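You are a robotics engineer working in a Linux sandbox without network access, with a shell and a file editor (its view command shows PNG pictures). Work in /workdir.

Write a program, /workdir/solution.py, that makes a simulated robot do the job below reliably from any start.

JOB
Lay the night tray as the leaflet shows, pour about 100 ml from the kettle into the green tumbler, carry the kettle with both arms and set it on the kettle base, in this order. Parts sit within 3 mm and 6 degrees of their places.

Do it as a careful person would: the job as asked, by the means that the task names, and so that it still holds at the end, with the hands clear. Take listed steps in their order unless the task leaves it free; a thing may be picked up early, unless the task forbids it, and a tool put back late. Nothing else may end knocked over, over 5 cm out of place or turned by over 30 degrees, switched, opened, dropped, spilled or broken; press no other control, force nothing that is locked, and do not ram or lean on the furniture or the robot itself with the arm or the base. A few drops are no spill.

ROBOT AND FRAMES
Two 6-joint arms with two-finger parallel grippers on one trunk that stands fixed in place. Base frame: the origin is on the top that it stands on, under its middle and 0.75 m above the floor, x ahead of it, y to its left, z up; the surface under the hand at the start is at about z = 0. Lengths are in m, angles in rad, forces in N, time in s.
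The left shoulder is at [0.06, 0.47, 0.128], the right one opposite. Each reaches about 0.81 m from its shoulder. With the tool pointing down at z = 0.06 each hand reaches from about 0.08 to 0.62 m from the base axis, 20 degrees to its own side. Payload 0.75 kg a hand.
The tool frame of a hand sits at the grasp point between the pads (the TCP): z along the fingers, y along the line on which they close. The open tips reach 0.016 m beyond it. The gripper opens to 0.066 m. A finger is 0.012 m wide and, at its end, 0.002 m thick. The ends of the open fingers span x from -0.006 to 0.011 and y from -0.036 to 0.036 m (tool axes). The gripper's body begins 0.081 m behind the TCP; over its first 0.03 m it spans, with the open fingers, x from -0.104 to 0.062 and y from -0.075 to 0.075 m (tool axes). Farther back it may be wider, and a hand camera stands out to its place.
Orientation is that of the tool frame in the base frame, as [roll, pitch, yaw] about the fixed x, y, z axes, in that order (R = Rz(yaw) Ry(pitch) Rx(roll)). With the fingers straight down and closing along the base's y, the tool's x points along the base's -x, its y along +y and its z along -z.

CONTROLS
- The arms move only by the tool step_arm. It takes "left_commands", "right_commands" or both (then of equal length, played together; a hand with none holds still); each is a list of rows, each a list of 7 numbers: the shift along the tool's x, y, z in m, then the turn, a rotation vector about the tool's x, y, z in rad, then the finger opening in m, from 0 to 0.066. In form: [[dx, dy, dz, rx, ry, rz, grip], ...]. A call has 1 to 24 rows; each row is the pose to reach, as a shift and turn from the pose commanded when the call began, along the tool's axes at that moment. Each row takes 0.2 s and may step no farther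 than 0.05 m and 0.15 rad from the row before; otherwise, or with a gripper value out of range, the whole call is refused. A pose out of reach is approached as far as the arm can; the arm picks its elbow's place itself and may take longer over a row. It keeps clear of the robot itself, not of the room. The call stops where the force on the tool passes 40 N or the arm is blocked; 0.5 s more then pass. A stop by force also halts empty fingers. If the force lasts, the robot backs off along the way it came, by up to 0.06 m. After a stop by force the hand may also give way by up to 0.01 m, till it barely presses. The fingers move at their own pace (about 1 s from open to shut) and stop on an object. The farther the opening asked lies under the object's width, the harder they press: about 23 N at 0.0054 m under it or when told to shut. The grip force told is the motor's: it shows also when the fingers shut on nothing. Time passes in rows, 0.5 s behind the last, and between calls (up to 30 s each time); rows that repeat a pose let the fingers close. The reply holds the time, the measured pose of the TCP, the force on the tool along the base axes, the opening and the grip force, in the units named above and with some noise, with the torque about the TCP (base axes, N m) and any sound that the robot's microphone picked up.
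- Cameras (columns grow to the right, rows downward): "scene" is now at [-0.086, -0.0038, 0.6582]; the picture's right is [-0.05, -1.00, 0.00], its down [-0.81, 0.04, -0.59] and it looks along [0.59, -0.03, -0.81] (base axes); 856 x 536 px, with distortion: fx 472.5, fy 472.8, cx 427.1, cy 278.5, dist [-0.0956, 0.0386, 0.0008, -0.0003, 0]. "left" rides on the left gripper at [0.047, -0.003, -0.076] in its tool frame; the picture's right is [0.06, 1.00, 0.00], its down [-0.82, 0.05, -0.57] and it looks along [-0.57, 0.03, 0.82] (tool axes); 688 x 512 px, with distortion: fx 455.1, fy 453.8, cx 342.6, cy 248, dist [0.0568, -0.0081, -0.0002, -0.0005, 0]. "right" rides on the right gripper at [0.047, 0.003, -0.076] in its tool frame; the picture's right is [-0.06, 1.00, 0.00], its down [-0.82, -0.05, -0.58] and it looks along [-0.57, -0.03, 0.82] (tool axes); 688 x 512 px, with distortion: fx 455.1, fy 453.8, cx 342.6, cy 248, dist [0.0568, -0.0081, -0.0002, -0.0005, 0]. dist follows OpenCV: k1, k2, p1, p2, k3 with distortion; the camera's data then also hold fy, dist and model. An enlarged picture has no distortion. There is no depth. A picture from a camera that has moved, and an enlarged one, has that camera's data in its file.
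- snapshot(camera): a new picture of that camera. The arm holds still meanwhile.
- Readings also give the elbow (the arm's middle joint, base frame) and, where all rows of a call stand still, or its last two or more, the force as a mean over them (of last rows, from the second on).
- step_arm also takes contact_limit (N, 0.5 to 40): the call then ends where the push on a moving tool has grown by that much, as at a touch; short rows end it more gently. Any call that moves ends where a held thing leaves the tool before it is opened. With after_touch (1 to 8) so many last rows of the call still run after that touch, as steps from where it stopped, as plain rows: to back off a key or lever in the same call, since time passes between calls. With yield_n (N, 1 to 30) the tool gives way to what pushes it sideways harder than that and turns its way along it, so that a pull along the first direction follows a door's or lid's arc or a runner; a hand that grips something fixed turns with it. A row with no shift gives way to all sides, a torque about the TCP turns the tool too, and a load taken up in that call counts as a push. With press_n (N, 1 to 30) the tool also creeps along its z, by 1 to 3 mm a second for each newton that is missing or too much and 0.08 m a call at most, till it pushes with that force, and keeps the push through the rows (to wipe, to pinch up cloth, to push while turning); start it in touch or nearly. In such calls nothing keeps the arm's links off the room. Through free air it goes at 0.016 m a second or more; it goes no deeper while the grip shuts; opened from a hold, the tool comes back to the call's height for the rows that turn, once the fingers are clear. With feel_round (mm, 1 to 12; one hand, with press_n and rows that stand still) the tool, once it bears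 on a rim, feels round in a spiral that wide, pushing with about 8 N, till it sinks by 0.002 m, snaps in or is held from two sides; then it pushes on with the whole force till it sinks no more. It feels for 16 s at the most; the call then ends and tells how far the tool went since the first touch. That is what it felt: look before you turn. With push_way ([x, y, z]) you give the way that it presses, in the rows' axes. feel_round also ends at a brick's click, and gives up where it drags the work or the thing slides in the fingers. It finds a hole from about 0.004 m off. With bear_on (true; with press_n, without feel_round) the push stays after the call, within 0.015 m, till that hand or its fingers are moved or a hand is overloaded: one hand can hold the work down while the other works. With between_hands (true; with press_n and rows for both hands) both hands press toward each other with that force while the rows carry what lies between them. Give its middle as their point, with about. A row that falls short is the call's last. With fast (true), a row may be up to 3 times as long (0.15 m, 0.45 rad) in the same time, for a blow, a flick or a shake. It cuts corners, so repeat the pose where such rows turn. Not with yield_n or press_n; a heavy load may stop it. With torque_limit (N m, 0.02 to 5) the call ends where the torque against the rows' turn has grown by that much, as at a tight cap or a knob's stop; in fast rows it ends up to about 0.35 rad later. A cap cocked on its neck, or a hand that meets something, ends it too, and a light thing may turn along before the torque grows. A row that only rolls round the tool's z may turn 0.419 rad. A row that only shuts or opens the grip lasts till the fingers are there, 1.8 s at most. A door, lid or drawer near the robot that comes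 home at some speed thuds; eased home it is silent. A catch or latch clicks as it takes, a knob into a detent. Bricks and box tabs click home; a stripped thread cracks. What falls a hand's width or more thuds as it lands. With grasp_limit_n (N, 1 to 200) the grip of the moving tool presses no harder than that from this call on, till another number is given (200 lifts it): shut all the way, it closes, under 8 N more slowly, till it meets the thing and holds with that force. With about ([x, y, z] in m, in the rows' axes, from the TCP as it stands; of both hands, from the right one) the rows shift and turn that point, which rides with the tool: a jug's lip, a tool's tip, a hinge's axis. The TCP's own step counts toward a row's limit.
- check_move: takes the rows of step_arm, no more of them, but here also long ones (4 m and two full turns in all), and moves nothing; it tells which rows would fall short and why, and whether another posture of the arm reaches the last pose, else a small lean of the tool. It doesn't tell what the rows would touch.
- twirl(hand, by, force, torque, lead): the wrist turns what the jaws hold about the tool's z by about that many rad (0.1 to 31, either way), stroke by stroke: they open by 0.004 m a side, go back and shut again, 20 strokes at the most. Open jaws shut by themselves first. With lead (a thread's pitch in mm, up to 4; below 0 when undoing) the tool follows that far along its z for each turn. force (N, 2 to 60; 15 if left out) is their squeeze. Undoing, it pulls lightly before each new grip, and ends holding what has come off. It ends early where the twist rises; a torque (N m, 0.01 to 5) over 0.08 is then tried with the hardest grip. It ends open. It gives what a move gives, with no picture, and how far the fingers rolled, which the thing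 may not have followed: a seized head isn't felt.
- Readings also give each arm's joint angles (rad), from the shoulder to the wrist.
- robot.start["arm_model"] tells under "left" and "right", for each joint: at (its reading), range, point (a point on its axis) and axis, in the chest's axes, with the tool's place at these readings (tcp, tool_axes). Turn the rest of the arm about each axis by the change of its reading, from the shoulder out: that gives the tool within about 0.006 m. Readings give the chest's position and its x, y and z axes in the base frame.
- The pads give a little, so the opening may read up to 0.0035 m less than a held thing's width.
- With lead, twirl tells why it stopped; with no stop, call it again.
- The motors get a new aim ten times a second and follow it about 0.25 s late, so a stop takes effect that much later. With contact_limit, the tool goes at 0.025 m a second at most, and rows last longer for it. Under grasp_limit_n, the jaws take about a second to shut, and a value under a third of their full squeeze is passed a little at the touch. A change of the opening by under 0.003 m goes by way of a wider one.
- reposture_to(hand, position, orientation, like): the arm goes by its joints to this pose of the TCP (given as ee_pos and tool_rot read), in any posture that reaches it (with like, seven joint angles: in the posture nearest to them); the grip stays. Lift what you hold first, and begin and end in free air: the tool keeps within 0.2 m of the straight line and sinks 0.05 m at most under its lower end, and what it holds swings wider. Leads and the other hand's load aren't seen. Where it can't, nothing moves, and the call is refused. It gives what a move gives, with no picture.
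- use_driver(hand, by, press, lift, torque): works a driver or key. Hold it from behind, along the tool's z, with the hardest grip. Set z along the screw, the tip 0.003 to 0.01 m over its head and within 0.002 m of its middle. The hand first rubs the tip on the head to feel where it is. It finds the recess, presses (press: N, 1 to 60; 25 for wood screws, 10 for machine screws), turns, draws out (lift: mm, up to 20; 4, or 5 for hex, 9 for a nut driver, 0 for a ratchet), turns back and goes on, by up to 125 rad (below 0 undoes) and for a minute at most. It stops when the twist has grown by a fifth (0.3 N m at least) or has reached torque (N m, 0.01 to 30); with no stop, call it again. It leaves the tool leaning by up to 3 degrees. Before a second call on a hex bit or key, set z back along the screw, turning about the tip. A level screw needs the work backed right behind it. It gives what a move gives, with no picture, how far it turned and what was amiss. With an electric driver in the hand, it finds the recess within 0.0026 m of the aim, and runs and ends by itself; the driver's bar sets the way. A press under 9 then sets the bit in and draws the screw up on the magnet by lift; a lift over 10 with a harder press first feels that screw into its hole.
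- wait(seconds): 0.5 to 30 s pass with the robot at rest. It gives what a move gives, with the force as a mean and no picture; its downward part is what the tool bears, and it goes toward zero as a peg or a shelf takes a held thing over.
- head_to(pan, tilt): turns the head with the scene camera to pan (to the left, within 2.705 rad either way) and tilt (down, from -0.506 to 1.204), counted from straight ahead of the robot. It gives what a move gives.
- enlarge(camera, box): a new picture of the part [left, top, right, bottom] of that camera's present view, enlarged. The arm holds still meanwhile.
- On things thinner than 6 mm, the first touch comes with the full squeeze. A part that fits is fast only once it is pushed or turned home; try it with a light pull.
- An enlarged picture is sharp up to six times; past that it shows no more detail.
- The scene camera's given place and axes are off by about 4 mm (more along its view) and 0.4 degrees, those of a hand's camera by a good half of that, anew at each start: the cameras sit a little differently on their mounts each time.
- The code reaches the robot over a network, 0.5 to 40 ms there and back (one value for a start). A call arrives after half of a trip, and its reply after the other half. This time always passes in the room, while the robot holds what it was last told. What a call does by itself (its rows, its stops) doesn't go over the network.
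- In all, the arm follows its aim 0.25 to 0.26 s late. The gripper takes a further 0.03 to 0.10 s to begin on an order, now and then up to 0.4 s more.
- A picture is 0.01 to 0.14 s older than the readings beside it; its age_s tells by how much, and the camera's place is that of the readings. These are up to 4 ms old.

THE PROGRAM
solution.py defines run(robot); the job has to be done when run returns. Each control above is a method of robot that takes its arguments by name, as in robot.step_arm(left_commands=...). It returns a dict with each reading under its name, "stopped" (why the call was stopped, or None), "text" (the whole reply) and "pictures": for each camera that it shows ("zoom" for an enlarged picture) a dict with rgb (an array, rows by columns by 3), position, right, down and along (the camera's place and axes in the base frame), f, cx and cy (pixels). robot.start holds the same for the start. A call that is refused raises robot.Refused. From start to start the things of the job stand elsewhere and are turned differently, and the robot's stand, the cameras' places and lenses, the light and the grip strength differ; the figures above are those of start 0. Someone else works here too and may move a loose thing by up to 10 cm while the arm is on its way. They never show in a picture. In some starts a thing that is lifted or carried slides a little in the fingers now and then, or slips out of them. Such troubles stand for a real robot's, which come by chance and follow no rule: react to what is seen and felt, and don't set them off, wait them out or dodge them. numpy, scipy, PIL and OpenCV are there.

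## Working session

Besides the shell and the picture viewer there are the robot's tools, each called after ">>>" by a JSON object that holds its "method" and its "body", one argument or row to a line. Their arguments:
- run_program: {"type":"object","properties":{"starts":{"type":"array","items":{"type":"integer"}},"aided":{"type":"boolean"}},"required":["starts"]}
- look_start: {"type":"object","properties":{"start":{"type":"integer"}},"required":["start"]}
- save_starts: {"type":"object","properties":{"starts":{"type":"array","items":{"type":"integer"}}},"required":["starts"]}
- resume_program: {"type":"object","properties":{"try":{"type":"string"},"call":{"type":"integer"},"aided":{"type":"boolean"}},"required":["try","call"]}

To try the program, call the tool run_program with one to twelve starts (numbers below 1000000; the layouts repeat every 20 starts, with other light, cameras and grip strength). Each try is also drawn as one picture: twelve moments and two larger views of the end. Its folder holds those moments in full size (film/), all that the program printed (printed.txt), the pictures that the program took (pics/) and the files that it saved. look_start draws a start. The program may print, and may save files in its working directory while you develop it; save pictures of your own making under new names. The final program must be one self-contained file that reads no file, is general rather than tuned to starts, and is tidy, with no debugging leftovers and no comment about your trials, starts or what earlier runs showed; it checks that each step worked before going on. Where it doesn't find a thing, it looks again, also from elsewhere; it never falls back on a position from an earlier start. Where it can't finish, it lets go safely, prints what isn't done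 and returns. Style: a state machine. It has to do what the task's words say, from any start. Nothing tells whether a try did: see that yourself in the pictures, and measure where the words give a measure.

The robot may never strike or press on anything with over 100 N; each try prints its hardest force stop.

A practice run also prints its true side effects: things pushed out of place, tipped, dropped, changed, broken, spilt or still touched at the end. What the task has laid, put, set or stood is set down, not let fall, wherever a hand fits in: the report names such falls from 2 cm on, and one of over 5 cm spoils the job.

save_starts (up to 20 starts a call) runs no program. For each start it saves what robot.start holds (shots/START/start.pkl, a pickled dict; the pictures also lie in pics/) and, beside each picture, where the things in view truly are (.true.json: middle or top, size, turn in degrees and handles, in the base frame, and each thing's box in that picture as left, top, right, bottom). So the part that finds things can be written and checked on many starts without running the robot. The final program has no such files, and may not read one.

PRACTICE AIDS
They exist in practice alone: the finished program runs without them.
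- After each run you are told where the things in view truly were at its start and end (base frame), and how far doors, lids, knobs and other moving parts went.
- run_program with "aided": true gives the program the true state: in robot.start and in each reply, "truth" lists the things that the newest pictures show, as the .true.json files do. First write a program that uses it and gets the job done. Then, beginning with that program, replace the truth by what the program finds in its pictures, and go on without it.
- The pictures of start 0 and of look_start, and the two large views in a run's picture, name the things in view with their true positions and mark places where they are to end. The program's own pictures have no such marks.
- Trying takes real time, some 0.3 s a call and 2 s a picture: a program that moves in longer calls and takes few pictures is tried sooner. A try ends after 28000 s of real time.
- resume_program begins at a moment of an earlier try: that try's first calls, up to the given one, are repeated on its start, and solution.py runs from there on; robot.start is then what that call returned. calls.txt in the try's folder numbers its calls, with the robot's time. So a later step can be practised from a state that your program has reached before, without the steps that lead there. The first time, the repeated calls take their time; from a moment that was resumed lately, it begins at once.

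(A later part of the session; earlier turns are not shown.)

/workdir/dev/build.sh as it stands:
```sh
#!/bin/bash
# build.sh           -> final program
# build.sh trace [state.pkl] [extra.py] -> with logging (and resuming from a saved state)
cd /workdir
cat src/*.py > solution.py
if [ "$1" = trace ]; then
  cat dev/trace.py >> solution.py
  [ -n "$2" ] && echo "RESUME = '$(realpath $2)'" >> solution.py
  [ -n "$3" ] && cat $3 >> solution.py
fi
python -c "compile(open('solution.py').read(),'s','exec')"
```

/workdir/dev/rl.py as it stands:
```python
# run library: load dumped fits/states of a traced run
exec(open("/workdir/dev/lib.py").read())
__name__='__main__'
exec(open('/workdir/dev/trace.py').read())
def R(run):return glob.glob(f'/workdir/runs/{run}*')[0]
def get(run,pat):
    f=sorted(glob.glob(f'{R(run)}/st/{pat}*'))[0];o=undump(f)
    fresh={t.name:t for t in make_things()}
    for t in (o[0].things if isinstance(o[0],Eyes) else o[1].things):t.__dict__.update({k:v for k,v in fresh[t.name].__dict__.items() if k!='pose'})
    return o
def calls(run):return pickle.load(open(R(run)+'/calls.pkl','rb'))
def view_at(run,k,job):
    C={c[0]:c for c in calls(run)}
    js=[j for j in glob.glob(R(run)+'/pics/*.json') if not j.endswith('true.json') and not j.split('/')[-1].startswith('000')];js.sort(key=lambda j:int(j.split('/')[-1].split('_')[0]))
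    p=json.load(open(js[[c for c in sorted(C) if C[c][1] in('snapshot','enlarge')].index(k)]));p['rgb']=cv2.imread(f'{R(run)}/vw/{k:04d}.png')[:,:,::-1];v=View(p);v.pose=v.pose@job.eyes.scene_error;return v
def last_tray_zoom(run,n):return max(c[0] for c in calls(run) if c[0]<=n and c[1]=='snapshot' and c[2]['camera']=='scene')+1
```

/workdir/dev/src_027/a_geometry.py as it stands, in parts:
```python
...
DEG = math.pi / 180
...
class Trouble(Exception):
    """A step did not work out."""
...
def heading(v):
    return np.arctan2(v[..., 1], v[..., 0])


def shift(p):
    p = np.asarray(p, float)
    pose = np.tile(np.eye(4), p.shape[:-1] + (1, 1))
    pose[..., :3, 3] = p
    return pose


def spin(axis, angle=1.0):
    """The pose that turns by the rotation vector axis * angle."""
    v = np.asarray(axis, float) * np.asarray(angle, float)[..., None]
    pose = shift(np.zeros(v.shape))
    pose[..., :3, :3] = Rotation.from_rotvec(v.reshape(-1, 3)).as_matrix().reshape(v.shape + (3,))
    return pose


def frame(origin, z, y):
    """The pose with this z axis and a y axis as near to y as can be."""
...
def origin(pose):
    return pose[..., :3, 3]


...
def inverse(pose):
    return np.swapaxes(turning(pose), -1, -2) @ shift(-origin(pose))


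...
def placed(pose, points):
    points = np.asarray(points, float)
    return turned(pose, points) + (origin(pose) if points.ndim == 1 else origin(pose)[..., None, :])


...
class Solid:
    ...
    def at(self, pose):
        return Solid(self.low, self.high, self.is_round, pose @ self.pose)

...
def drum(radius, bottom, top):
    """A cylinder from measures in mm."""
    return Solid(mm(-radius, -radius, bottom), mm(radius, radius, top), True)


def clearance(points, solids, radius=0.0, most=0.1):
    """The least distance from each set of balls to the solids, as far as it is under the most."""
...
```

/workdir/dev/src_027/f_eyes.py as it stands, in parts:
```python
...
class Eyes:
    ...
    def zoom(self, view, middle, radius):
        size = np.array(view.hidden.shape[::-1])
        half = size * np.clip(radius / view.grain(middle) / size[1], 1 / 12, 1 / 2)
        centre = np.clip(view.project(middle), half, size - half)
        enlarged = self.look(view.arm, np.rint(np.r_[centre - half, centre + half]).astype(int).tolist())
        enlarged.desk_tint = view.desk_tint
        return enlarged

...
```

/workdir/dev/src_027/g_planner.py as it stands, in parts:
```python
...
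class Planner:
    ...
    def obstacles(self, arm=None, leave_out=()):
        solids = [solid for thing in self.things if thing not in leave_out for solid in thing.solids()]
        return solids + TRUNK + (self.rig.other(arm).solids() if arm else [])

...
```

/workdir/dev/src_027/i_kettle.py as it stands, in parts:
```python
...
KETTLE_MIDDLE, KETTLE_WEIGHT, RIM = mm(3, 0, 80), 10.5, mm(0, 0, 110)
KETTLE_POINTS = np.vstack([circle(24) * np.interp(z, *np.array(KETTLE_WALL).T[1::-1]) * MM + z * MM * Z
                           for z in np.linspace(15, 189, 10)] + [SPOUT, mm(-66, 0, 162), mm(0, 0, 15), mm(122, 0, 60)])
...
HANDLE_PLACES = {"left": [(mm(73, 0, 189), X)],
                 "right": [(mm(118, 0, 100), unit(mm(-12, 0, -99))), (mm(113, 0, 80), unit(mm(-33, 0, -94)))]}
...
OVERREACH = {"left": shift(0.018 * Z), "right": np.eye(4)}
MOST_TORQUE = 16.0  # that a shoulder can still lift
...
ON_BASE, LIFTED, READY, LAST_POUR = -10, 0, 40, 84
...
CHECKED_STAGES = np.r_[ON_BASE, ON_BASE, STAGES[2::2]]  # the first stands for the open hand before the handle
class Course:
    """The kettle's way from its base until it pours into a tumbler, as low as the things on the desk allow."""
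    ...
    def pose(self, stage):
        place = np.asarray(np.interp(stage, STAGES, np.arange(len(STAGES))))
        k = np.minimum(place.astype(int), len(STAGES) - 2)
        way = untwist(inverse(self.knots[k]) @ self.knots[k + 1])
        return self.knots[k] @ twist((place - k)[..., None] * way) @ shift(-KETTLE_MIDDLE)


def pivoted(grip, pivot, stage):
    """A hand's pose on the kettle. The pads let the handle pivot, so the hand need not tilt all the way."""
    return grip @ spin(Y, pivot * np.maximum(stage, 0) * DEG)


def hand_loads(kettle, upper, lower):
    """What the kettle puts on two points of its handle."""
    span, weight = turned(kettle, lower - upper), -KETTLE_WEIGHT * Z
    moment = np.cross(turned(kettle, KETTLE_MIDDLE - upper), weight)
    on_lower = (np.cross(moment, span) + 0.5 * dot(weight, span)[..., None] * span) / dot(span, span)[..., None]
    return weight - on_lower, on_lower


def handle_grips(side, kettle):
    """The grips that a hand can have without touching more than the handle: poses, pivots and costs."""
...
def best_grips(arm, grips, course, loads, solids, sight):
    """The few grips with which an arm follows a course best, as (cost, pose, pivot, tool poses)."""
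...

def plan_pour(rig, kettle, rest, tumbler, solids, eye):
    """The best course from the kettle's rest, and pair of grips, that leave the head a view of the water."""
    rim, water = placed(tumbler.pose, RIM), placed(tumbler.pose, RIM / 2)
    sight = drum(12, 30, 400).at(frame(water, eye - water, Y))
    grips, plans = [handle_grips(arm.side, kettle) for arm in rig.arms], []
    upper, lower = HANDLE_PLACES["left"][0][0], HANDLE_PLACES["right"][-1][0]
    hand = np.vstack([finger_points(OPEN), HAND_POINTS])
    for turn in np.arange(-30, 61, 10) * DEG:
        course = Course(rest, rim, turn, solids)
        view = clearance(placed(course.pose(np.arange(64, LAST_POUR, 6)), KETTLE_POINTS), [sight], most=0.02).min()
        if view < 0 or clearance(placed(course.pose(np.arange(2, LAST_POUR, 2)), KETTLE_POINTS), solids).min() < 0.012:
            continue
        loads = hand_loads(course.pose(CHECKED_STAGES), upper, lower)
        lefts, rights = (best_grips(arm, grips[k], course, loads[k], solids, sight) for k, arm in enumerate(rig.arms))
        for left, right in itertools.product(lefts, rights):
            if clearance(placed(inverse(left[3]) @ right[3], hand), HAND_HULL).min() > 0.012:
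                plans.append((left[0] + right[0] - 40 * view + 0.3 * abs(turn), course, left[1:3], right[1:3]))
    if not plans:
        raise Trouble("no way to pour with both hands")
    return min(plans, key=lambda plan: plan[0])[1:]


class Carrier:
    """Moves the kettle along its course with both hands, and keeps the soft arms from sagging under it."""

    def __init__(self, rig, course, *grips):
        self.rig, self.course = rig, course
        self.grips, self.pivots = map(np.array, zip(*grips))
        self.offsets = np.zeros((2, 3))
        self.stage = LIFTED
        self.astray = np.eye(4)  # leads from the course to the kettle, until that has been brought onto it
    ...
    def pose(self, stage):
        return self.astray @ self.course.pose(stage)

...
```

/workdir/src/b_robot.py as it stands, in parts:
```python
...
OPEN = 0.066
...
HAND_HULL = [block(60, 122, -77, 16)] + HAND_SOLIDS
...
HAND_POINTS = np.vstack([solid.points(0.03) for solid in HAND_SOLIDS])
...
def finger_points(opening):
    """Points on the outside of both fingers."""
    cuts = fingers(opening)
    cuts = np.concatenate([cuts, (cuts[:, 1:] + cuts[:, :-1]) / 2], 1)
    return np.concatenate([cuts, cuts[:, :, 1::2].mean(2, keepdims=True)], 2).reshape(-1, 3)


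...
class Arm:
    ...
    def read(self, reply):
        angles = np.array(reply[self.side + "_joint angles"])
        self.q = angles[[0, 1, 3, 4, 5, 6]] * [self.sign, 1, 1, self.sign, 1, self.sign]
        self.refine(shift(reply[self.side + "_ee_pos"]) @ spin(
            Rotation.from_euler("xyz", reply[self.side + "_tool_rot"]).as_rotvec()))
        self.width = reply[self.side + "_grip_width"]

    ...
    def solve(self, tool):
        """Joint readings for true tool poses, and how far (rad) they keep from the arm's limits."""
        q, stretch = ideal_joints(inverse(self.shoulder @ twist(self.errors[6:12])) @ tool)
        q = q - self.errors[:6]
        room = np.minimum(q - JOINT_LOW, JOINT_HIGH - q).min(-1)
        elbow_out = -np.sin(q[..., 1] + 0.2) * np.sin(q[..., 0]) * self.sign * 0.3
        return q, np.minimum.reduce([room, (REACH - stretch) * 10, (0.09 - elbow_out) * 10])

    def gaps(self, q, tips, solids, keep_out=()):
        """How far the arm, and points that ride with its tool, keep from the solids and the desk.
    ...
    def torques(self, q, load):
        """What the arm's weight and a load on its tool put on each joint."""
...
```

View /workdir/v/a.png

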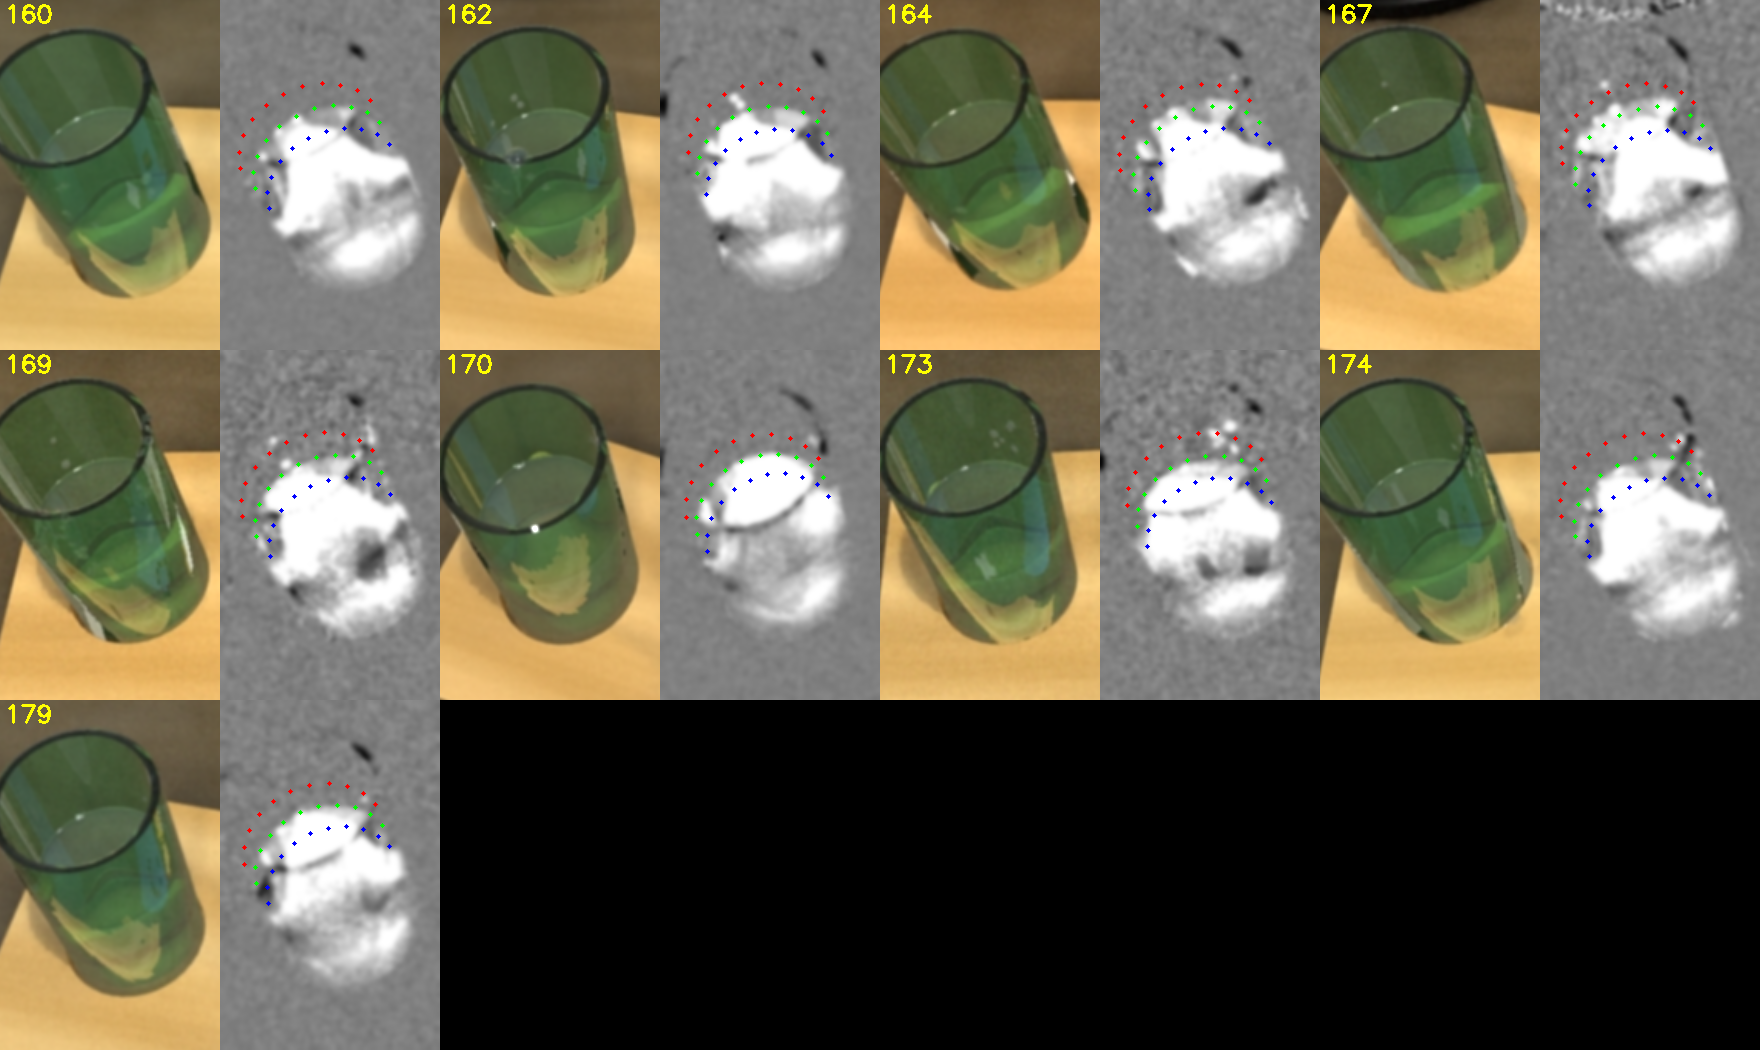

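```bash
cd /workdir; ls runs/016_start76/st | grep '^s' | tail -30 | head -14; grep -n "pour turn" runs/*/trace.txt | cut -c1-260 | tail -40; sed -n 1,60p src/b_robot.py; sed -n 130,160p src/b_robot.py
```

```text
s0518_look.pkl
s0524_choose.pkl
s0525_reach_kettle.pkl
s0536_grasp_kettle.pkl
s0549_return_kettle.pkl
s0550_set_down.pkl
s0566_let_go.pkl
s0570_look.pkl
s0576_choose.pkl
s0577_reach_kettle.pkl
s0590_grasp_kettle.pkl
s0603_return_kettle.pkl
s0604_set_down.pkl
s0632_let_go.pkl
runs/016_start68/trace.txt:237: 301    pour turn10 [(array([ 68.,   0., 188.]), array([ 1.7,  1.7, -9.7]), np.float64(0.0)), (array([113.,   0.,  80.]), array([-9.3,  3. , -2. ]), np.float64(-0.9))]
runs/016_start68/trace.txt:566: 787    pour turn10 [(array([ 68.,   0., 188.]), array([ 3.4,  0. , -9.4]), np.float64(0.0)), (array([113.,   0.,  80.]), array([-8.9,  2.6, -3.7]), np.float64(-0.9))]
runs/016_start74/trace.txt:168: 239    pour turn10 [(array([ 68.,   0., 188.]), array([ 1.7,  1.7, -9.7]), np.float64(0.15)), (array([113.,   0.,  80.]), array([-9.3,  3. , -2. ]), np.float64(-0.9))]
runs/016_start74/trace.txt:304: 425    pour turn10 [(array([ 68.,   0., 188.]), array([ 1.7,  1.7, -9.7]), np.float64(0.15)), (array([113.,   0.,  80.]), array([-9.3,  3. , -2. ]), np.float64(-0.9))]
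runs/016_start76/trace.txt:195: 272    pour turn40 [(array([ 68.,   0., 188.]), array([ 3.4,  0. , -9.4]), np.float64(0.6)), (array([113.,   0.,  80.]), array([-9.3,  3. , -2. ]), np.float64(-0.15))]
runs/016_start76/trace.txt:334: 461    pour turn40 [(array([ 68.,   0., 188.]), array([ 3.4,  0. , -9.4]), np.float64(0.6)), (array([113.,   0.,  80.]), array([-9.3,  3. , -2. ]), np.float64(-0.15))]
runs/016_start76/trace.txt:379: 525    pour turn40 [(array([ 68.,   0., 188.]), array([ 3.4,  0. , -9.4]), np.float64(0.6)), (array([118.,   0., 100.]), array([-9.2,  3.2, -2.3]), np.float64(-0.3))]
runs/016_start76/trace.txt:418: 577    pour turn40 [(array([ 68.,   0., 188.]), array([ 3.4,  0. , -9.4]), np.float64(0.6)), (array([113.,   0.,  80.]), array([-9.3,  3. , -2. ]), np.float64(-0.3))]
runs/016_start76/trace.txt:463: 643    pour turn40 [(array([ 68.,   0., 188.]), array([ 3.4,  0. , -9.4]), np.float64(0.6)), (array([113.,   0.,  80.]), array([-9.3,  3. , -2. ]), np.float64(-0.15))]
runs/016_start76/trace.txt:500: 691    pour turn40 [(array([ 68.,   0., 188.]), array([ 3.4,  0. , -9.4]), np.float64(0.6)), (array([113.,   0.,  80.]), array([-9.3,  3. , -2. ]), np.float64(-0.3))]
runs/016_start77/trace.txt:234: 302    pour turn10 [(array([ 68.,   0., 188.]), array([ 1.7,  1.7, -9.7]), np.float64(0.15)), (array([113.,   0.,  80.]), array([-9.3,  3. , -2. ]), np.float64(-0.9))]
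runs/016_start79/trace.txt:222: 302    pour turn10 [(array([ 68.,   0., 188.]), array([ 3.4,  0. , -9.4]), np.float64(0.0)), (array([113.,   0.,  80.]), array([-9.3,  3. , -2. ]), np.float64(-0.9))]
runs/019_start77/trace.txt:2: 302    pour turn10 [(array([ 73.,   0., 189.]), array([ 0.9,  1.7, -9.8]), np.float64(0.0)), (array([113.,   0.,  80.]), array([-9.3,  3. , -2. ]), np.float64(-0.9))]
runs/021_start71/trace.txt:225: 306    pour turn40 [(array([ 73.,   0., 189.]), array([ 4.2,  0. , -9.1]), np.float64(0.3)), (array([113.,   0.,  80.]), array([-9.3,  3. , -2. ]), np.float64(-0.6))]
runs/021_start71/trace.txt:360: 491    pour turn40 [(array([ 73.,   0., 189.]), array([ 4.2,  0. , -9.1]), np.float64(0.15)), (array([113.,   0.,  80.]), array([-9.3,  3. , -2. ]), np.float64(-0.6))]
runs/021_start77/trace.txt:207: 283    pour turn10 [(array([ 73.,   0., 189.]), array([ 0.9,  1.7, -9.8]), np.float64(0.0)), (array([113.,   0.,  80.]), array([-9.3,  3. , -2. ]), np.float64(-0.9))]
runs/021_start81/trace.txt:189: 253    pour turn10 [(array([ 73.,   0., 189.]), array([ 0. ,  1.7, -9.8]), np.float64(-0.0)), (array([113.,   0.,  80.]), array([-9.2,  1.3, -3.6]), np.float64(-0.9))]
runs/021_start81/trace.txt:333: 447    pour turn10 [(array([ 73.,   0., 189.]), array([ 0.9,  1.7, -9.8]), np.float64(0.0)), (array([113.,   0.,  80.]), array([-9.2,  1.3, -3.6]), np.float64(-0.75))]
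runs/021_start85/trace.txt:175: 236    pour turn10 [(array([ 73.,   0., 189.]), array([ 2.6,  0. , -9.7]), np.float64(0.15)), (array([113.,   0.,  80.]), array([-9.2,  1.3, -3.6]), np.float64(-0.45))]
runs/021_start86/trace.txt:164: 236    pour turn10 [(array([ 73.,   0., 189.]), array([ 0.9,  1.7, -9.8]), np.float64(0.0)), (array([113.,   0.,  80.]), array([-9.3,  3. , -2. ]), np.float64(-0.9))]
runs/021_start88/trace.txt:224: 300    pour turn10 [(array([ 73.,   0., 189.]), array([ 0.9,  1.7, -9.8]), np.float64(0.0)), (array([113.,   0.,  80.]), array([-9.3,  3. , -2. ]), np.float64(-0.9))]
runs/021_start88/trace.txt:365: 490    pour turn10 [(array([ 73.,   0., 189.]), array([ 0.9,  1.7, -9.8]), np.float64(0.0)), (array([113.,   0.,  80.]), array([-9.3,  3. , -2. ]), np.float64(-0.9))]
runs/021_start89/trace.txt:164: 232    pour turn10 [(array([ 73.,   0., 189.]), array([ 0.9,  1.7, -9.8]), np.float64(0.0)), (array([113.,   0.,  80.]), array([-9.3,  3. , -2. ]), np.float64(-0.9))]
runs/021_start90/trace.txt:160: 223    pour turn30 [(array([ 73.,   0., 189.]), array([ 0.9,  1.7, -9.8]), np.float64(0.0)), (array([113.,   0.,  80.]), array([-9.3,  3. , -2. ]), np.float64(-0.6))]
runs/021_start90/trace.txt:294: 404    pour turn30 [(array([ 73.,   0., 189.]), array([ 0.9,  1.7, -9.8]), np.float64(0.0)), (array([113.,   0.,  80.]), array([-9.3,  3. , -2. ]), np.float64(-0.6))]
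runs/021_start92/trace.txt:160: 229    pour turn0 [(array([ 73.,   0., 189.]), array([ 2.6,  1.7, -9.5]), np.float64(0.0)), (array([113.,   0.,  80.]), array([-9.2,  1.3, -3.6]), np.float64(-0.6))]
runs/021_start93/trace.txt:185: 255    pour turn10 [(array([ 73.,   0., 189.]), array([ 2.6,  1.7, -9.5]), np.float64(0.15)), (array([113.,   0.,  80.]), array([-9.3,  3. , -2. ]), np.float64(-0.6))]
runs/021_start93/trace.txt:329: 451    pour turn10 [(array([ 73.,   0., 189.]), array([ 2.6,  1.7, -9.5]), np.float64(0.0)), (array([113.,   0.,  80.]), array([-9.2,  1.3, -3.6]), np.float64(-0.75))]
runs/021_start95/trace.txt:160: 224    pour turn0 [(array([ 73.,   0., 189.]), array([ 2.6,  1.7, -9.5]), np.float64(0.0)), (array([113.,   0.,  80.]), array([-9.2,  1.3, -3.6]), np.float64(-0.6))]
runs/021_start98/trace.txt:161: 224    pour turn20 [(array([ 73.,   0., 189.]), array([  0.9,   0. , -10. ]), np.float64(0.0)), (array([113.,   0.,  80.]), array([-9.3,  3. , -2. ]), np.float64(-0.9))]
runs/024_start128/trace.txt:211: 274    pour turn10 [(array([ 73.,   0., 189.]), array([ 0.9,  1.7, -9.8]), np.float64(0.0)), (array([113.,   0.,  80.]), array([-9.3,  3. , -2. ]), np.float64(-0.9))]
runs/024_start128/trace.txt:355: 471    pour turn10 [(array([ 73.,   0., 189.]), array([ 0.9,  1.7, -9.8]), np.float64(0.0)), (array([113.,   0.,  80.]), array([-9.3,  3. , -2. ]), np.float64(-0.9))]
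runs/025_start106/trace.txt:37:  81    pour turn10 [(array([ 73.,   0., 189.]), array([ 0.9,  1.7, -9.8]), np.float64(0.0)), (array([113.,   0.,  80.]), array([-8.9,  2.6, -3.7]), np.float64(-0.9))]
runs/025_start131/trace.txt:42:  79    pour turn40 [(array([ 73.,   0., 189.]), array([ 4.2,  0. , -9.1]), np.float64(0.3)), (array([113.,   0.,  80.]), array([-9.3,  3. , -2. ]), np.float64(-0.6))]
runs/025_start131/trace.txt:79: 136    pour turn40 [(array([ 73.,   0., 189.]), array([ 4.2,  0. , -9.1]), np.float64(0.15)), (array([113.,   0.,  80.]), array([-9.3,  3. , -2. ]), np.float64(-0.6))]
runs/026_start106/trace.txt:7: 177    pour turn10 [(array([ 73.,   0., 189.]), array([ 0.9,  1.7, -9.8]), np.float64(0.0)), (array([113.,   0.,  80.]), array([-8.9,  2.6, -3.7]), np.float64(-0.9))]
runs/026_start106/trace.txt:44: 232    pour turn10 [(array([ 73.,   0., 189.]), array([ 0.9,  1.7, -9.8]), np.float64(0.0)), (array([113.,   0.,  80.]), array([-8.9,  2.6, -3.7]), np.float64(-0.9))]
runs/029_start159/trace.txt:224: 293    pour turn10 [(array([ 73.,   0., 189.]), array([ 0. ,  1.7, -9.8]), np.float64(-0.0)), (array([113.,   0.,  80.]), array([-9.3,  3. , -2. ]), np.float64(-0.9))]
runs/029_start159/trace.txt:407: 523    pour turn10 [(array([ 73.,   0., 189.]), array([ 0.9,  1.7, -9.8]), np.float64(0.0)), (array([113.,   0.,  80.]), array([-9.2,  1.3, -3.6]), np.float64(-0.9))]
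runs/029_start159/trace.txt:447: 574    pour turn10 [(array([ 73.,   0., 189.]), array([ 0.9,  1.7, -9.8]), np.float64(0.0)), (array([113.,   0.,  80.]), array([-9.2,  1.3, -3.6]), np.float64(-0.9))]
# ---------------------------------------------------------------------------------- the arms

UPPER_ARM, FOREARM, HAND = mm(59.55, 0, 300), 0.3, 0.1997
REACH = 0.594
JOINT_LOW = np.array([-2.5, -1.1, 0.25, -2.85, 0.22, -3.0])
JOINT_HIGH = np.array([2.5, 1.18, 2.75, 2.85, 2.14, 3.0])
LEAST_ROOM = -0.1  # the limits above keep a margin, and this much of it may be used up
OPEN = 0.066

# A joint rests off its aim by its give times its load, and trails it by its drag.
GIVE = mm(6.3, 2.3, 1.6, 14, 10, 70)
DRAG = mm(0.8, 4.5, 1.2, 1.2, 1.5, 1.0)
DRAG_BY_LOAD = mm(0.5, 1.2, 0.8, 1, 1, 0)

# Cuts through a finger in mm: z, least x, greatest x, inner y and outer y beyond the half opening.
FINGER = np.array([(16, -4, 9, 0, 2), (5, -8, 11, 1, 7), (-6, -12, 13, 2, 13), (-19, -18, 16, 3, 20),
                   (-34, -25, 19, 5, 26), (-52, -33, 28, 7, 28), (-77, -33, 28, 7, 28)]) * MM
HAND_SOLIDS = [block(68, 150, -103, -77, x=-4), block(20, 20, -98, -78, x=53),
               block(82, 56, -142, -98, x=-79)]
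HAND_HULL = [block(60, 122, -77, 16)] + HAND_SOLIDS
SHUT_HAND = [block(26, 30, -12, 16), block(44, 56, -34, -12, x=-3), block(62, 60, -77, -34, x=-2)] + HAND_SOLIDS
HAND_POINTS = np.vstack([solid.points(0.03) for solid in HAND_SOLIDS])
MAST = drum(22, 0, 700)
ARM_BASES = [drum(115, 0, 90).at(shift([0.06, y, 0])) for y in (-0.47, 0.47)]  # as the robot itself has them
TRUNK = [MAST, drum(45, 0, 30)] + [
    solid.at(shift([0.06, y, 0])) for y in (-0.47, 0.47) for solid in (drum(115, 0, 20), drum(65, 0, 160))]


def fingers(opening):
    """Corner points of both fingers in the tool frame, as [finger, cut, corner]."""
    z, x0, x1, inner, outer = FINGER.T
    one = np.stack([np.stack([x, y + opening / 2, z], -1) for x in (x0, x1) for y in (inner, outer)], 1)
    return np.stack([one, one * [1, -1, 1]])


def finger_points(opening):
    """Points on the outside of both fingers."""
    cuts = fingers(opening)
    cuts = np.concatenate([cuts, (cuts[:, 1:] + cuts[:, :-1]) / 2], 1)
    return np.concatenate([cuts, cuts[:, :, 1::2].mean(2, keepdims=True)], 2).reshape(-1, 3)


def camera_pose(picture):
    """The camera's frame: x to the right, y downward and z along its view."""
    return frame(np.array(picture["position"]), picture["along"], picture["down"])


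def ideal_links(q):
    """The frames of the six joints and of the tool, seen from the shoulder."""
    waist = spin(Z, q[..., 0])
    upper = waist @ spin(Y, q[..., 1])
    fore = upper @ shift(UPPER_ARM) @ spin(Y, q[..., 2] - math.pi / 2)
    rolled = fore @ shift(FOREARM * X) @ spin(X, q[..., 3])
    bent = rolled @ spin(Y, q[..., 4])
    hand = bent @ spin(X, q[..., 5])
    tool = hand @ shift(HAND * X) @ spin(Y, math.pi / 2)
    return np.stack([waist, upper, fore, rolled, bent, hand, tool], -3)


def ideal_joints(tool):
        return [*tips] + [solid.points() for solid in self.solids()[1:]]

    def solve(self, tool):
        """Joint readings for true tool poses, and how far (rad) they keep from the arm's limits."""
        q, stretch = ideal_joints(inverse(self.shoulder @ twist(self.errors[6:12])) @ tool)
        q = q - self.errors[:6]
        room = np.minimum(q - JOINT_LOW, JOINT_HIGH - q).min(-1)
        elbow_out = -np.sin(q[..., 1] + 0.2) * np.sin(q[..., 0]) * self.sign * 0.3
        return q, np.minimum.reduce([room, (REACH - stretch) * 10, (0.09 - elbow_out) * 10])

    def gaps(self, q, tips, solids, keep_out=()):
        """How far the arm, and points that ride with its tool, keep from the solids and the desk.

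        Only those points may enter what the arm has to keep out of. The robot itself keeps the hand from
        its mast and the arms' bases, and goes by the readings for that."""
        links = self.links(q)
        shoulder, elbow, wrist, tip = (origin(links[..., k, :, :])[..., None, :] for k in (0, 2, 3, 6))
        limbs = [a + (b - a) * np.linspace(start, end, count)[:, None] for a, b, start, end, count in
                 ((wrist, tip, 0, 0.36, 3), (elbow, wrist, 0, 0.88, 8), (shoulder, elbow, 0.55, 0.85, 3))]
        tool, as_read, avoided = links[..., 6, :, :], self.ideal_tool(q), [*solids, *keep_out]
        return np.minimum.reduce([
            np.minimum(clearance(points, others, radius), points[..., 2].min(-1) - radius) for points, others, radius in
            ((placed(tool, tips), solids, 0.0), (placed(tool, HAND_POINTS), avoided, 0.005),
             (np.concatenate(limbs, -2), avoided, 0.045), (placed(as_read, HAND_POINTS), [MAST], 0.007),
             (placed(as_read, tips), ARM_BASES, 0.0))])

    def torques(self, q, load):
        """What the arm's weight and a load on its tool put on each joint."""
        links = np.moveaxis(self.links(q), -3, 0)
        at = origin(links)
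        axes = np.array([links[k, ..., :3, axis] for k, axis in enumerate((2, 1, 1, 0, 1, 0))])
```

View /workdir/runs/030_start176/film.png

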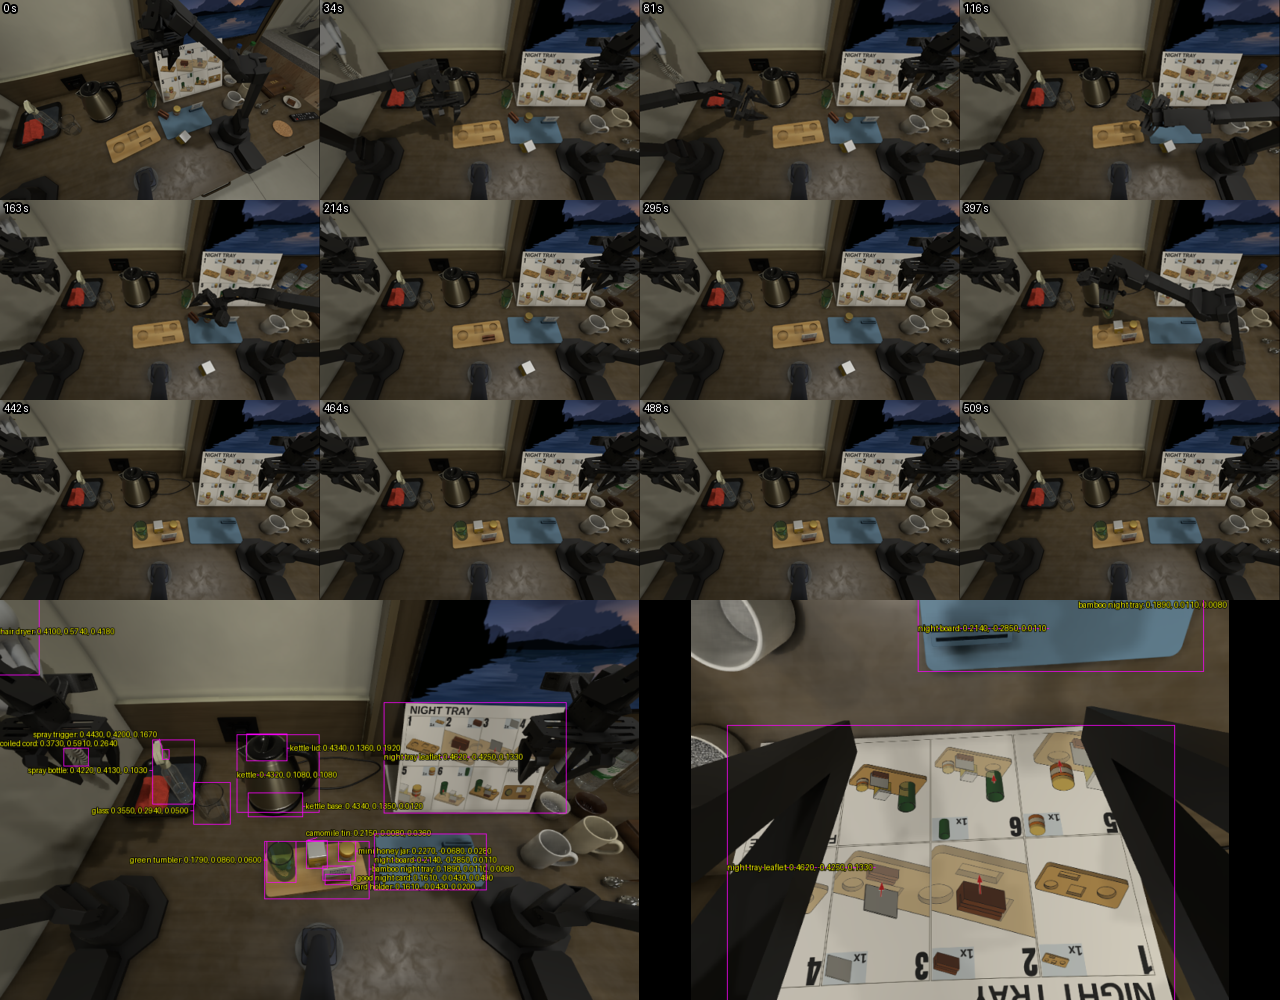

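```bash
cd /workdir; cat > dev/n1.py <<'E'
exec(open('/workdir/dev/rl.py').read())
np.set_printoptions(precision=1,suppress=True,linewidth=200)
import sys
def why(job,turns,errs=None):
    rig,kettle,tumbler=job.rig,job.kettle,job.tumbler
    rest=kettle.pose;solids=job.planner.obstacles(None,[kettle]);eye=origin(job.view.pose)
    rim, water = placed(tumbler.pose, RIM), placed(tumbler.pose, RIM / 2)
    sight = drum(12, 30, 400).at(frame(water, eye - water, Y))
    grips= [handle_grips(arm.side, kettle) for arm in rig.arms]
    upper, lower = HANDLE_PLACES["left"][0][0], HANDLE_PLACES["right"][-1][0]
    hand = np.vstack([finger_points(OPEN), HAND_POINTS])
    print('errors',[(a.errors*1e3).round(0) for a in rig.arms], 'kettle',origin(rest)*1e3,heading(rest[:3,0])/DEG,'eye',eye*1e3)
    for turn in turns:
        course = Course(rest, rim, turn*DEG, solids)
        view = clearance(placed(course.pose(np.arange(64, LAST_POUR, 6)), KETTLE_POINTS), [sight], most=0.02).min()
        cl=clearance(placed(course.pose(np.arange(2, LAST_POUR, 2)), KETTLE_POINTS), solids).min()
        loads = hand_loads(course.pose(CHECKED_STAGES), upper, lower)
        o=[];B=[]
        for k,arm in enumerate(rig.arms):
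            (poses, pivots, costs), stages = grips[k], CHECKED_STAGES
            tools = course.pose(stages) @ pivoted(poses[:, None], pivots[:, None], stages)
            tools[:, 0] = tools[:, 0] @ shift(-0.045 * Z)
            tools[:, 1:] = tools[:, 1:] @ OVERREACH[arm.side]
            q, room = arm.solve(tools)
            room = np.minimum(room.min(1), 0.8 - np.abs(np.diff(q, axis=1)).max((1, 2)))
            chosen = np.flatnonzero(room > 0)
            spare = MOST_TORQUE - arm.torques(q[chosen], loads[k])[..., 1][:, stages > READY].max(1) if len(chosen) else np.array([-99.])
            b=best_grips(arm,grips[k],course,loads[k],solids,sight);B.append(b)
            ok=chosen[spare>0] if len(chosen) else []
            g=[(arm.gaps(q[j], finger_points(OPEN), solids).min(),arm.gaps(q[j, stages > 60], finger_points(OPEN), [sight]).min()) for j in ok[:60]]
            o.append(f"{arm.side} room{room.max():.2f} n{len(chosen)} spare{spare.max():.2f} n{len(ok)} gap{max([x for x,_ in g],default=-1)*1e3:.0f} view{max([x for _,x in g],default=-1)*1e3:.0f} best{len(b)}")
        hg=[clearance(placed(inverse(l[3]) @ r[3], hand), HAND_HULL).min() for l,r in itertools.product(*B)]
        print(turn,f"view{view*1e3:.0f} cl{cl*1e3:.0f}",*o,'hands',f"{max(hg,default=-1)*1e3:.0f}",sep=' | ',flush=True)
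if __name__=='__main__' and len(sys.argv)>1:
    _,job=get('016_start76',sys.argv[1]); why(job,range(10,61,5))
E
time python dev/n1.py s0525; grep -n "def obstacles" -A22 src/*.py; grep -n "def look\b" -A45 src/z_job.py
```

```text
errors [array([-3., -4., -3., -2., 42., 10.,  5.,  5.,  0.,  3.,  5., -0.,  0.,  1.,  2., -4., -0., -0.]), array([ -9.,   0.,   3.,  23.,  25., -56.,   1.,   4.,   1.,  -2.,  -4.,  -1.,  -0.,  -1.,   2.,  -1.,   2.,  -0.])] kettle [433.6 140.2   3.7] -94.31025518473162 eye [-87.6   2.3 656.5]
10 | view-1 cl20 | left room-0.02 n0 spare-99.00 n0 gap-1000 view-1000 best0 | right room0.53 n704 spare7.42 n704 gap-22 view100 best7 | hands | -1000
15 | view-1 cl20 | left room-0.08 n0 spare-99.00 n0 gap-1000 view-1000 best0 | right room0.55 n757 spare7.13 n757 gap-22 view100 best2 | hands | -1000
20 | view1 cl20 | left room0.02 n2 spare4.40 n2 gap62 view-3 best0 | right room0.56 n739 spare6.87 n739 gap-22 view100 best3 | hands | -1000
25 | view4 cl20 | left room0.13 n6 spare4.76 n6 gap64 view-5 best0 | right room0.56 n707 spare6.51 n707 gap-22 view100 best4 | hands | -1000
30 | view6 cl21 | left room0.24 n6 spare4.72 n6 gap64 view-9 best0 | right room0.56 n668 spare6.07 n668 gap16 view100 best4 | hands | -1000
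35 | view9 cl20 | left room0.32 n14 spare4.94 n14 gap64 view1 best2 | right room0.55 n615 spare5.56 n615 gap16 view100 best5 | hands | 47
40 | view13 cl20 | left room0.32 n16 spare5.07 n16 gap64 view-2 best0 | right room0.55 n534 spare4.98 n534 gap24 view100 best7 | hands | -1000
45 | view15 cl20 | left room0.31 n15 spare5.01 n15 gap63 view-2 best0 | right room0.53 n469 spare4.37 n469 gap43 view100 best8 | hands | -1000
50 | view18 cl20 | left room0.28 n15 spare5.02 n15 gap63 view-9 best0 | right room0.49 n379 spare3.76 n379 gap62 view100 best8 | hands | -1000
55 | view20 cl20 | left room0.25 n13 spare4.94 n13 gap63 view-10 best0 | right room0.48 n290 spare3.11 n290 gap56 view100 best8 | hands | -1000
60 | view20 cl20 | left room0.20 n11 spare4.94 n11 gap59 view-5 best0 | right room0.39 n200 spare2.46 n200 gap63 view100 best7 | hands | -1000
src/g_planner.py:33:    def obstacles(self, arm=None, leave_out=()):
src/g_planner.py-34-        solids = [solid for thing in self.things if thing not in leave_out for solid in thing.solids()]
src/g_planner.py-35-        return solids + TRUNK + (self.rig.other(arm).solids() if arm else [])
src/g_planner.py-36-
src/g_planner.py-37-    def route(self, arm, goal, held=None):
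src/g_planner.py-38-        """Postures that lead to a goal by the joints: straight if that is free, else by way of others."""
src/g_planner.py-39-        tips = finger_points(arm.width)
src/g_planner.py-40-        if held:
src/g_planner.py-41-            tips = np.vstack([tips, placed(inverse(arm.tool()) @ held.pose, held.points)])
src/g_planner.py-42-        solids = self.obstacles(arm, [held]) + CLUTTER[-1:]
src/g_planner.py-43-        nodes = [arm.aim, goal, parked(arm)]
src/g_planner.py-44-        for tool in arm.tool(np.array(nodes[:2])):
src/g_planner.py-45-            inward = frame(np.zeros(3), Z, (origin(arm.shoulder) - origin(tool)) * [1, 1, 0])
src/g_planner.py-46-            q, room = arm.solve(shift(turned(inward, DETOURS)) @ tool)
src/g_planner.py-47-            nodes += list(q[room > 0])
src/g_planner.py-48-        nodes = np.array(nodes)
src/g_planner.py-49-        tcps, gaps = origin(arm.tool(nodes)), arm.gaps(nodes, tips, solids, CLUTTER)
src/g_planner.py-50-        lengths = np.abs(nodes[:, None] - nodes).max(-1) + 3 * norm(tcps[:, None] - tcps) + 0.15
src/g_planner.py-51-
src/g_planner.py-52-        @functools.cache
src/g_planner.py-53-        def least_gap(a, b):
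src/g_planner.py-54-            share = np.linspace(0, 1, 2 + int(lengths[a, b] / 0.06))[:, None]
src/g_planner.py-55-            return arm.gaps(nodes[a] + share * (nodes[b] - nodes[a]), tips, solids, CLUTTER).min()
183:    def look(self):
184-        """Makes sure of where everything is, and of which parts sit in their places."""
185-        self.park()
186-        self.view = self.eyes.overview()
187-        self.on_tray = self.check_seats(self.seek_tray())
188-        for thing in self.things:
189-            if thing is self.card and thing.pose is None:
190-                thing.pose = standing(self.board.pose) @ RACK
191-            if thing not in [self.tray, *self.on_tray] and not self.eyes.confirm(thing, self.view):
192-                self.seek(thing)
193-        return State.CHOOSE if all(arm.is_calibrated for arm in self.rig.arms) else State.CALIBRATE
194-
195-    def calibrate(self):
196-        """Learns where an arm truly is from pictures of the tray."""
197-        arm = next(arm for arm in self.rig.arms if not arm.is_calibrated)
198-        middle, sightings, miss = self.tray.middle(), [], 1.0
199-        for q in viewpoints(arm, self.planner, middle):
200-            self.travel(arm, q)
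201-            self.rig.wait(0.5)
202-            view = self.eyes.look(arm)
203-            found = self.eyes.match_from_afar(self.tray, view)
204-            if found.quality > GOOD_FIT + 0.1:
205-                sightings.append((arm.q, self.tray.pose @ inverse(found.pose) @ view.pose, found.information))
206-                miss = fit_errors(arm, sightings, middle)
207-        arm.is_calibrated = len(sightings) > 3 and miss < 0.003
208-        if not arm.is_calibrated:
209-            arm.errors = np.zeros(18)
210-        return State.LOOK
211-
212-    # ------------------------------------------------------------------ laying the tray
213-
214-    def choose(self):
215-        """Plans the move of the next part, or of one that is in its way."""
216-        waiting = [part for part in self.parts if part not in self.laid]
217-        if not waiting:
218-            return State.DONE if self.kettle_is_home() and self.is_poured() else State.REACH_KETTLE
219-        part = waiting[0]
220-        if part not in self.on_tray:
221-            self.seek(part)
222-        self.part, self.move = self.planner.next_move(part, self.seat(part), waiting[1:])
223-        if not self.move:
224-            print(f"choose: no way to take the {part.name}")
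225-            return State.LOOK_AGAIN
226-        self.part.pose = self.move.start
227-        return State.REACH
228-
real	0m15.146s
user	0m14.894s
sys	0m0.264s
```

```bash
cd /workdir; cp -r src dev/src_030; python - <<'E'
p='src/i_kettle.py';s=open(p).read()
a=s.index('def plan_pour(');b=s.index('class Carrier:')
new='''def pour_plans(rig, grips, course, solids, sight):
    """The pairs of grips with which the hands can follow a course, as (cost, course, left grip, right grip)."""
    view = clearance(placed(course.pose(np.arange(64, LAST_POUR, 6)), KETTLE_POINTS), [sight], most=0.02).min()
    if view < 0 or clearance(placed(course.pose(np.arange(2, LAST_POUR, 2)), KETTLE_POINTS), solids).min() < 0.012:
        return []
    loads = hand_loads(course.pose(CHECKED_STAGES), HANDLE_PLACES["left"][0][0], HANDLE_PLACES["right"][-1][0])
    lefts, rights = (best_grips(arm, grips[k], course, loads[k], solids, sight) for k, arm in enumerate(rig.arms))
    hand = np.vstack([finger_points(OPEN), HAND_POINTS])
    return [(left[0] + right[0] - 40 * view + 0.3 * abs(course.turn), course, left[1:3], right[1:3])
            for left, right in itertools.product(lefts, rights)
            if clearance(placed(inverse(left[3]) @ right[3], hand), HAND_HULL).min() > 0.012]


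def plan_pour(rig, kettle, rest, tumbler, solids, eye):
    """The best course from the kettle's rest, and pair of grips, that leave the head a view of the water.

    Where there is little room, more courses are tried, and a narrower view has to do."""
    rim, water = placed(tumbler.pose, RIM), placed(tumbler.pose, RIM / 2)
    grips = [handle_grips(arm.side, kettle) for arm in rig.arms]
    for radius, step in ((12, 10), (9, 5), (5, 5), (1, 5)):
        sight = drum(radius, 30, 400).at(frame(water, eye - water, Y))
        plans = [plan for turn in np.arange(-30, 61, step) * DEG
                 for plan in pour_plans(rig, grips, Course(rest, rim, turn, solids), solids, sight)]
        if plans:
            return min(plans, key=lambda plan: plan[0])[1:]
    raise Trouble("no way to pour with both hands")


'''
open(p,'w').write(s[:a]+new+s[b:])
E
dev/build.sh; head -20 dev/lib.py
cat > dev/n2.py <<'E'
exec(open('/workdir/dev/rl.py').read())
np.set_printoptions(precision=1,suppress=True,linewidth=200)
import sys
rng=np.random.default_rng(int(sys.argv[1]))
_,job=get('016_start76','s0525')
e0=origin(job.view.pose);k0=job.kettle.pose;E0=[a.errors.copy() for a in job.rig.arms]
pp=pour_plans;last={}
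def pour_plans(rig,grips,course,solids,sight):
    last['n']=last.get('n',0)+1;last['s']=sight;return pp(rig,grips,course,solids,sight)
for i in range(4):
    eye=e0+(rng.normal(0,.005,3) if i else 0);job.kettle.pose=shift(np.r_[rng.normal(0,.003,2),0]*(i>0))@k0@spin(Z,rng.normal(0,2)*DEG*(i>0))
    for a,e in zip(job.rig.arms,E0): a.errors=e+(i>0)*np.r_[rng.normal(0,.01,3),rng.normal(0,.035,3),np.zeros(12)]
    last.clear();t=time.time()
    try:
        c,l,r=plan_pour(job.rig,job.kettle,job.kettle.pose,job.tumbler,job.planner.obstacles(None,[job.kettle]),eye)
        arm=job.rig.arms[0];st=np.array([64,72,80,84]);tools=c.pose(st)@pivoted(l[0],l[1],st)@OVERREACH['left'];q=arm.solve(tools)[0]
        water=placed(job.tumbler.pose,RIM/2);S=[drum(12,30,400).at(frame(water,eye-water,Y))]
        print(i,'courses',last['n'],'turn',round(c.turn/DEG),l[0][:3,2]*10,round(l[1],2),r[0][:3,2]*10,round(r[1],2),'view',arm.gaps(q,finger_points(OPEN),S)*1e3,'fing',clearance(placed(tools,finger_points(OPEN)),S)*1e3,'shut',clearance(placed(tools,finger_points(.03)),S)*1e3,'hand',clearance(placed(tools,HAND_POINTS),S,.005)*1e3,f'{time.time()-t:.0f}s',flush=True)
    except Trouble as e: print(i,e)
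E
(timeout 100 python dev/n2.py 1 > /tmp/a1 2>&1 &) ; timeout 100 python dev/n2.py 2; sleep 2; cat /tmp/a1
python - <<'E'
import glob,cv2,numpy as np
fs=sorted(glob.glob('/workdir/runs/022_start116/pics/*zoom.png'),key=lambda j:int(j.split('/')[-1].split('_')[0]))
print(len(fs),[f.split('/')[-1] for f in fs[-40:]])
ims=[cv2.resize(cv2.imread(f),(300,260)) for f in fs[-48::2]]
cv2.imwrite('/workdir/v/b.png',np.clip(np.vstack([np.hstack(ims[k:k+6]) for k in range(0,24,6)])*1.6,0,255).astype(np.uint8))
E
```

```text
import glob,pickle,json,time,sys
for f in sorted(glob.glob('/workdir/src/*.py')): exec(compile(open(f).read(),f,'exec'))
np.set_printoptions(precision=4,suppress=True,linewidth=170)
class Fake:
    def __init__(s,k): s.start=pickle.load(open(f'/workdir/shots/{k}/start.pkl','rb'))
def truth(k):
    th={}
    for f in glob.glob(f'/workdir/shots/{k}/pics/*.true.json'):
        for o in json.load(open(f))['things']: th.setdefault(o['name'],o)
    return th
def flat(o,z=0): return shift([o['centre'][0],o['centre'][1],z])@spin(Z,o['yaw']*DEG)
def load(k):
    f=sorted(glob.glob(f'/workdir/runs/*_start{k}/data.pkl'))[0] if isinstance(k,int) else f'/workdir/runs/{k}/data.pkl'
    return pickle.load(open(f,'rb'))
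ZOOMED=[20,21,22,23,24,25,26,27,28,30,31,32,33,35,36,37,39]
sys.path.insert(0,'/workdir');from mont import montage
def draw(view,shape,pose,im=None,col=(0,255,0),gain=1.6,sc=1):
    if im is None:
        im=np.clip(view.rgb[:,:,::-1]*gain,0,255).astype(np.uint8).copy();im[view.hidden>0]=im[view.hidden>0]//2+np.uint8([50,0,50])
        if sc!=1:im=cv2.resize(im,None,fx=sc,fy=sc,interpolation=cv2.INTER_CUBIC)
0 courses 29 turn 5 [ 3.4  0.  -9.4] 0.15 [-8.3  1.3 -5.5] -0.45 view [24.  22.3 21.8 25.7] fing [28.  22.3 21.8 25.7] shut [44.4 38.3 36.6 40.4] hand [24.  30.8 43.5 51.6] 11s
1 courses 29 turn 40 [ 4.2  0.  -9.1] 0.3 [-9.2  3.2 -2.3] -0.3 view [ 7.2  2.2 -2.9  1.6] fing [34.7 19.8 15.4 13.8] shut [46.3 34.7 31.3 30.3] hand [ 7.2  2.2 -2.9  1.6] 12s
2 courses 29 turn 10 [ 4.2  0.  -9.1] 0.3 [-9.2  1.3 -3.6] -0.3 view [21.3 22.8 21.6 25.1] fing [27.4 22.8 21.6 25.1] shut [44.  39.1 36.8 40.2] hand [21.3 29.7 43.3 52.2] 11s
3 courses 10 turn 30 [ 2.6  0.  -9.7] 0.15 [-8.9  2.6 -3.7] -0.3 view [ 8.1  1.1  4.6 11. ] fing [30.3 19.5 17.1 15.8] shut [44.2 35.7 33.5 32.2] hand [ 8.1  1.1  4.6 11. ] 5s
0 courses 29 turn 5 [ 3.4  0.  -9.4] 0.15 [-8.3  1.3 -5.5] -0.45 view [24.  22.3 21.8 25.7] fing [28.  22.3 21.8 25.7] shut [44.4 38.3 36.6 40.4] hand [24.  30.8 43.5 51.6] 11s
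1 courses 10 turn 30 [ 4.2  0.  -9.1] 0.3 [-9.2  1.3 -3.6] -0.3 view [ 9.9  1.4 12.2 17.7] fing [27.1 18.9 16.7 17.7] shut [42.5 34.9 33.1 33.7] hand [ 9.9  1.4 12.2 20.1] 4s
2 courses 29 turn 5 [ 3.4  0.  -9.4] 0.15 [-8.5  1.1 -5.1] -0.3 view [20.  18.5 18.2 22.1] fing [24.  18.5 18.2 22.1] shut [40.6 34.7 33.1 36.8] hand [20.  28.1 41.5 49.8] 11s
3 courses 10 turn 30 [ 2.6  0.  -9.7] 0.15 [-9.3  3.  -2. ] -0.15 view [11.1  1.6  8.1 14.9] fing [30.6 20.1 17.9 16.9] shut [45.3 36.5 34.  33.3] hand [11.1  1.6  8.1 14.9] 4s
115 ['371_zoom.png', '373_zoom.png', '375_zoom.png', '377_zoom.png', '380_zoom.png', '382_zoom.png', '384_zoom.png', '387_zoom.png', '390_zoom.png', '393_zoom.png', '395_zoom.png', '397_zoom.png', '399_zoom.png', '402_zoom.png', '405_zoom.png', '409_zoom.png', '424_zoom.png', '433_zoom.png', '437_zoom.png', '445_zoom.png', '456_zoom.png', '457_zoom.png', '464_zoom.png', '474_zoom.png', '483_zoom.png', '487_zoom.png', '492_zoom.png', '496_zoom.png', '504_zoom.png', '516_zoom.png', '517_zoom.png', '524_zoom.png', '533_zoom.png', '543_zoom.png', '547_zoom.png', '552_zoom.png', '556_zoom.png', '564_zoom.png', '574_zoom.png', '575_zoom.png']
```

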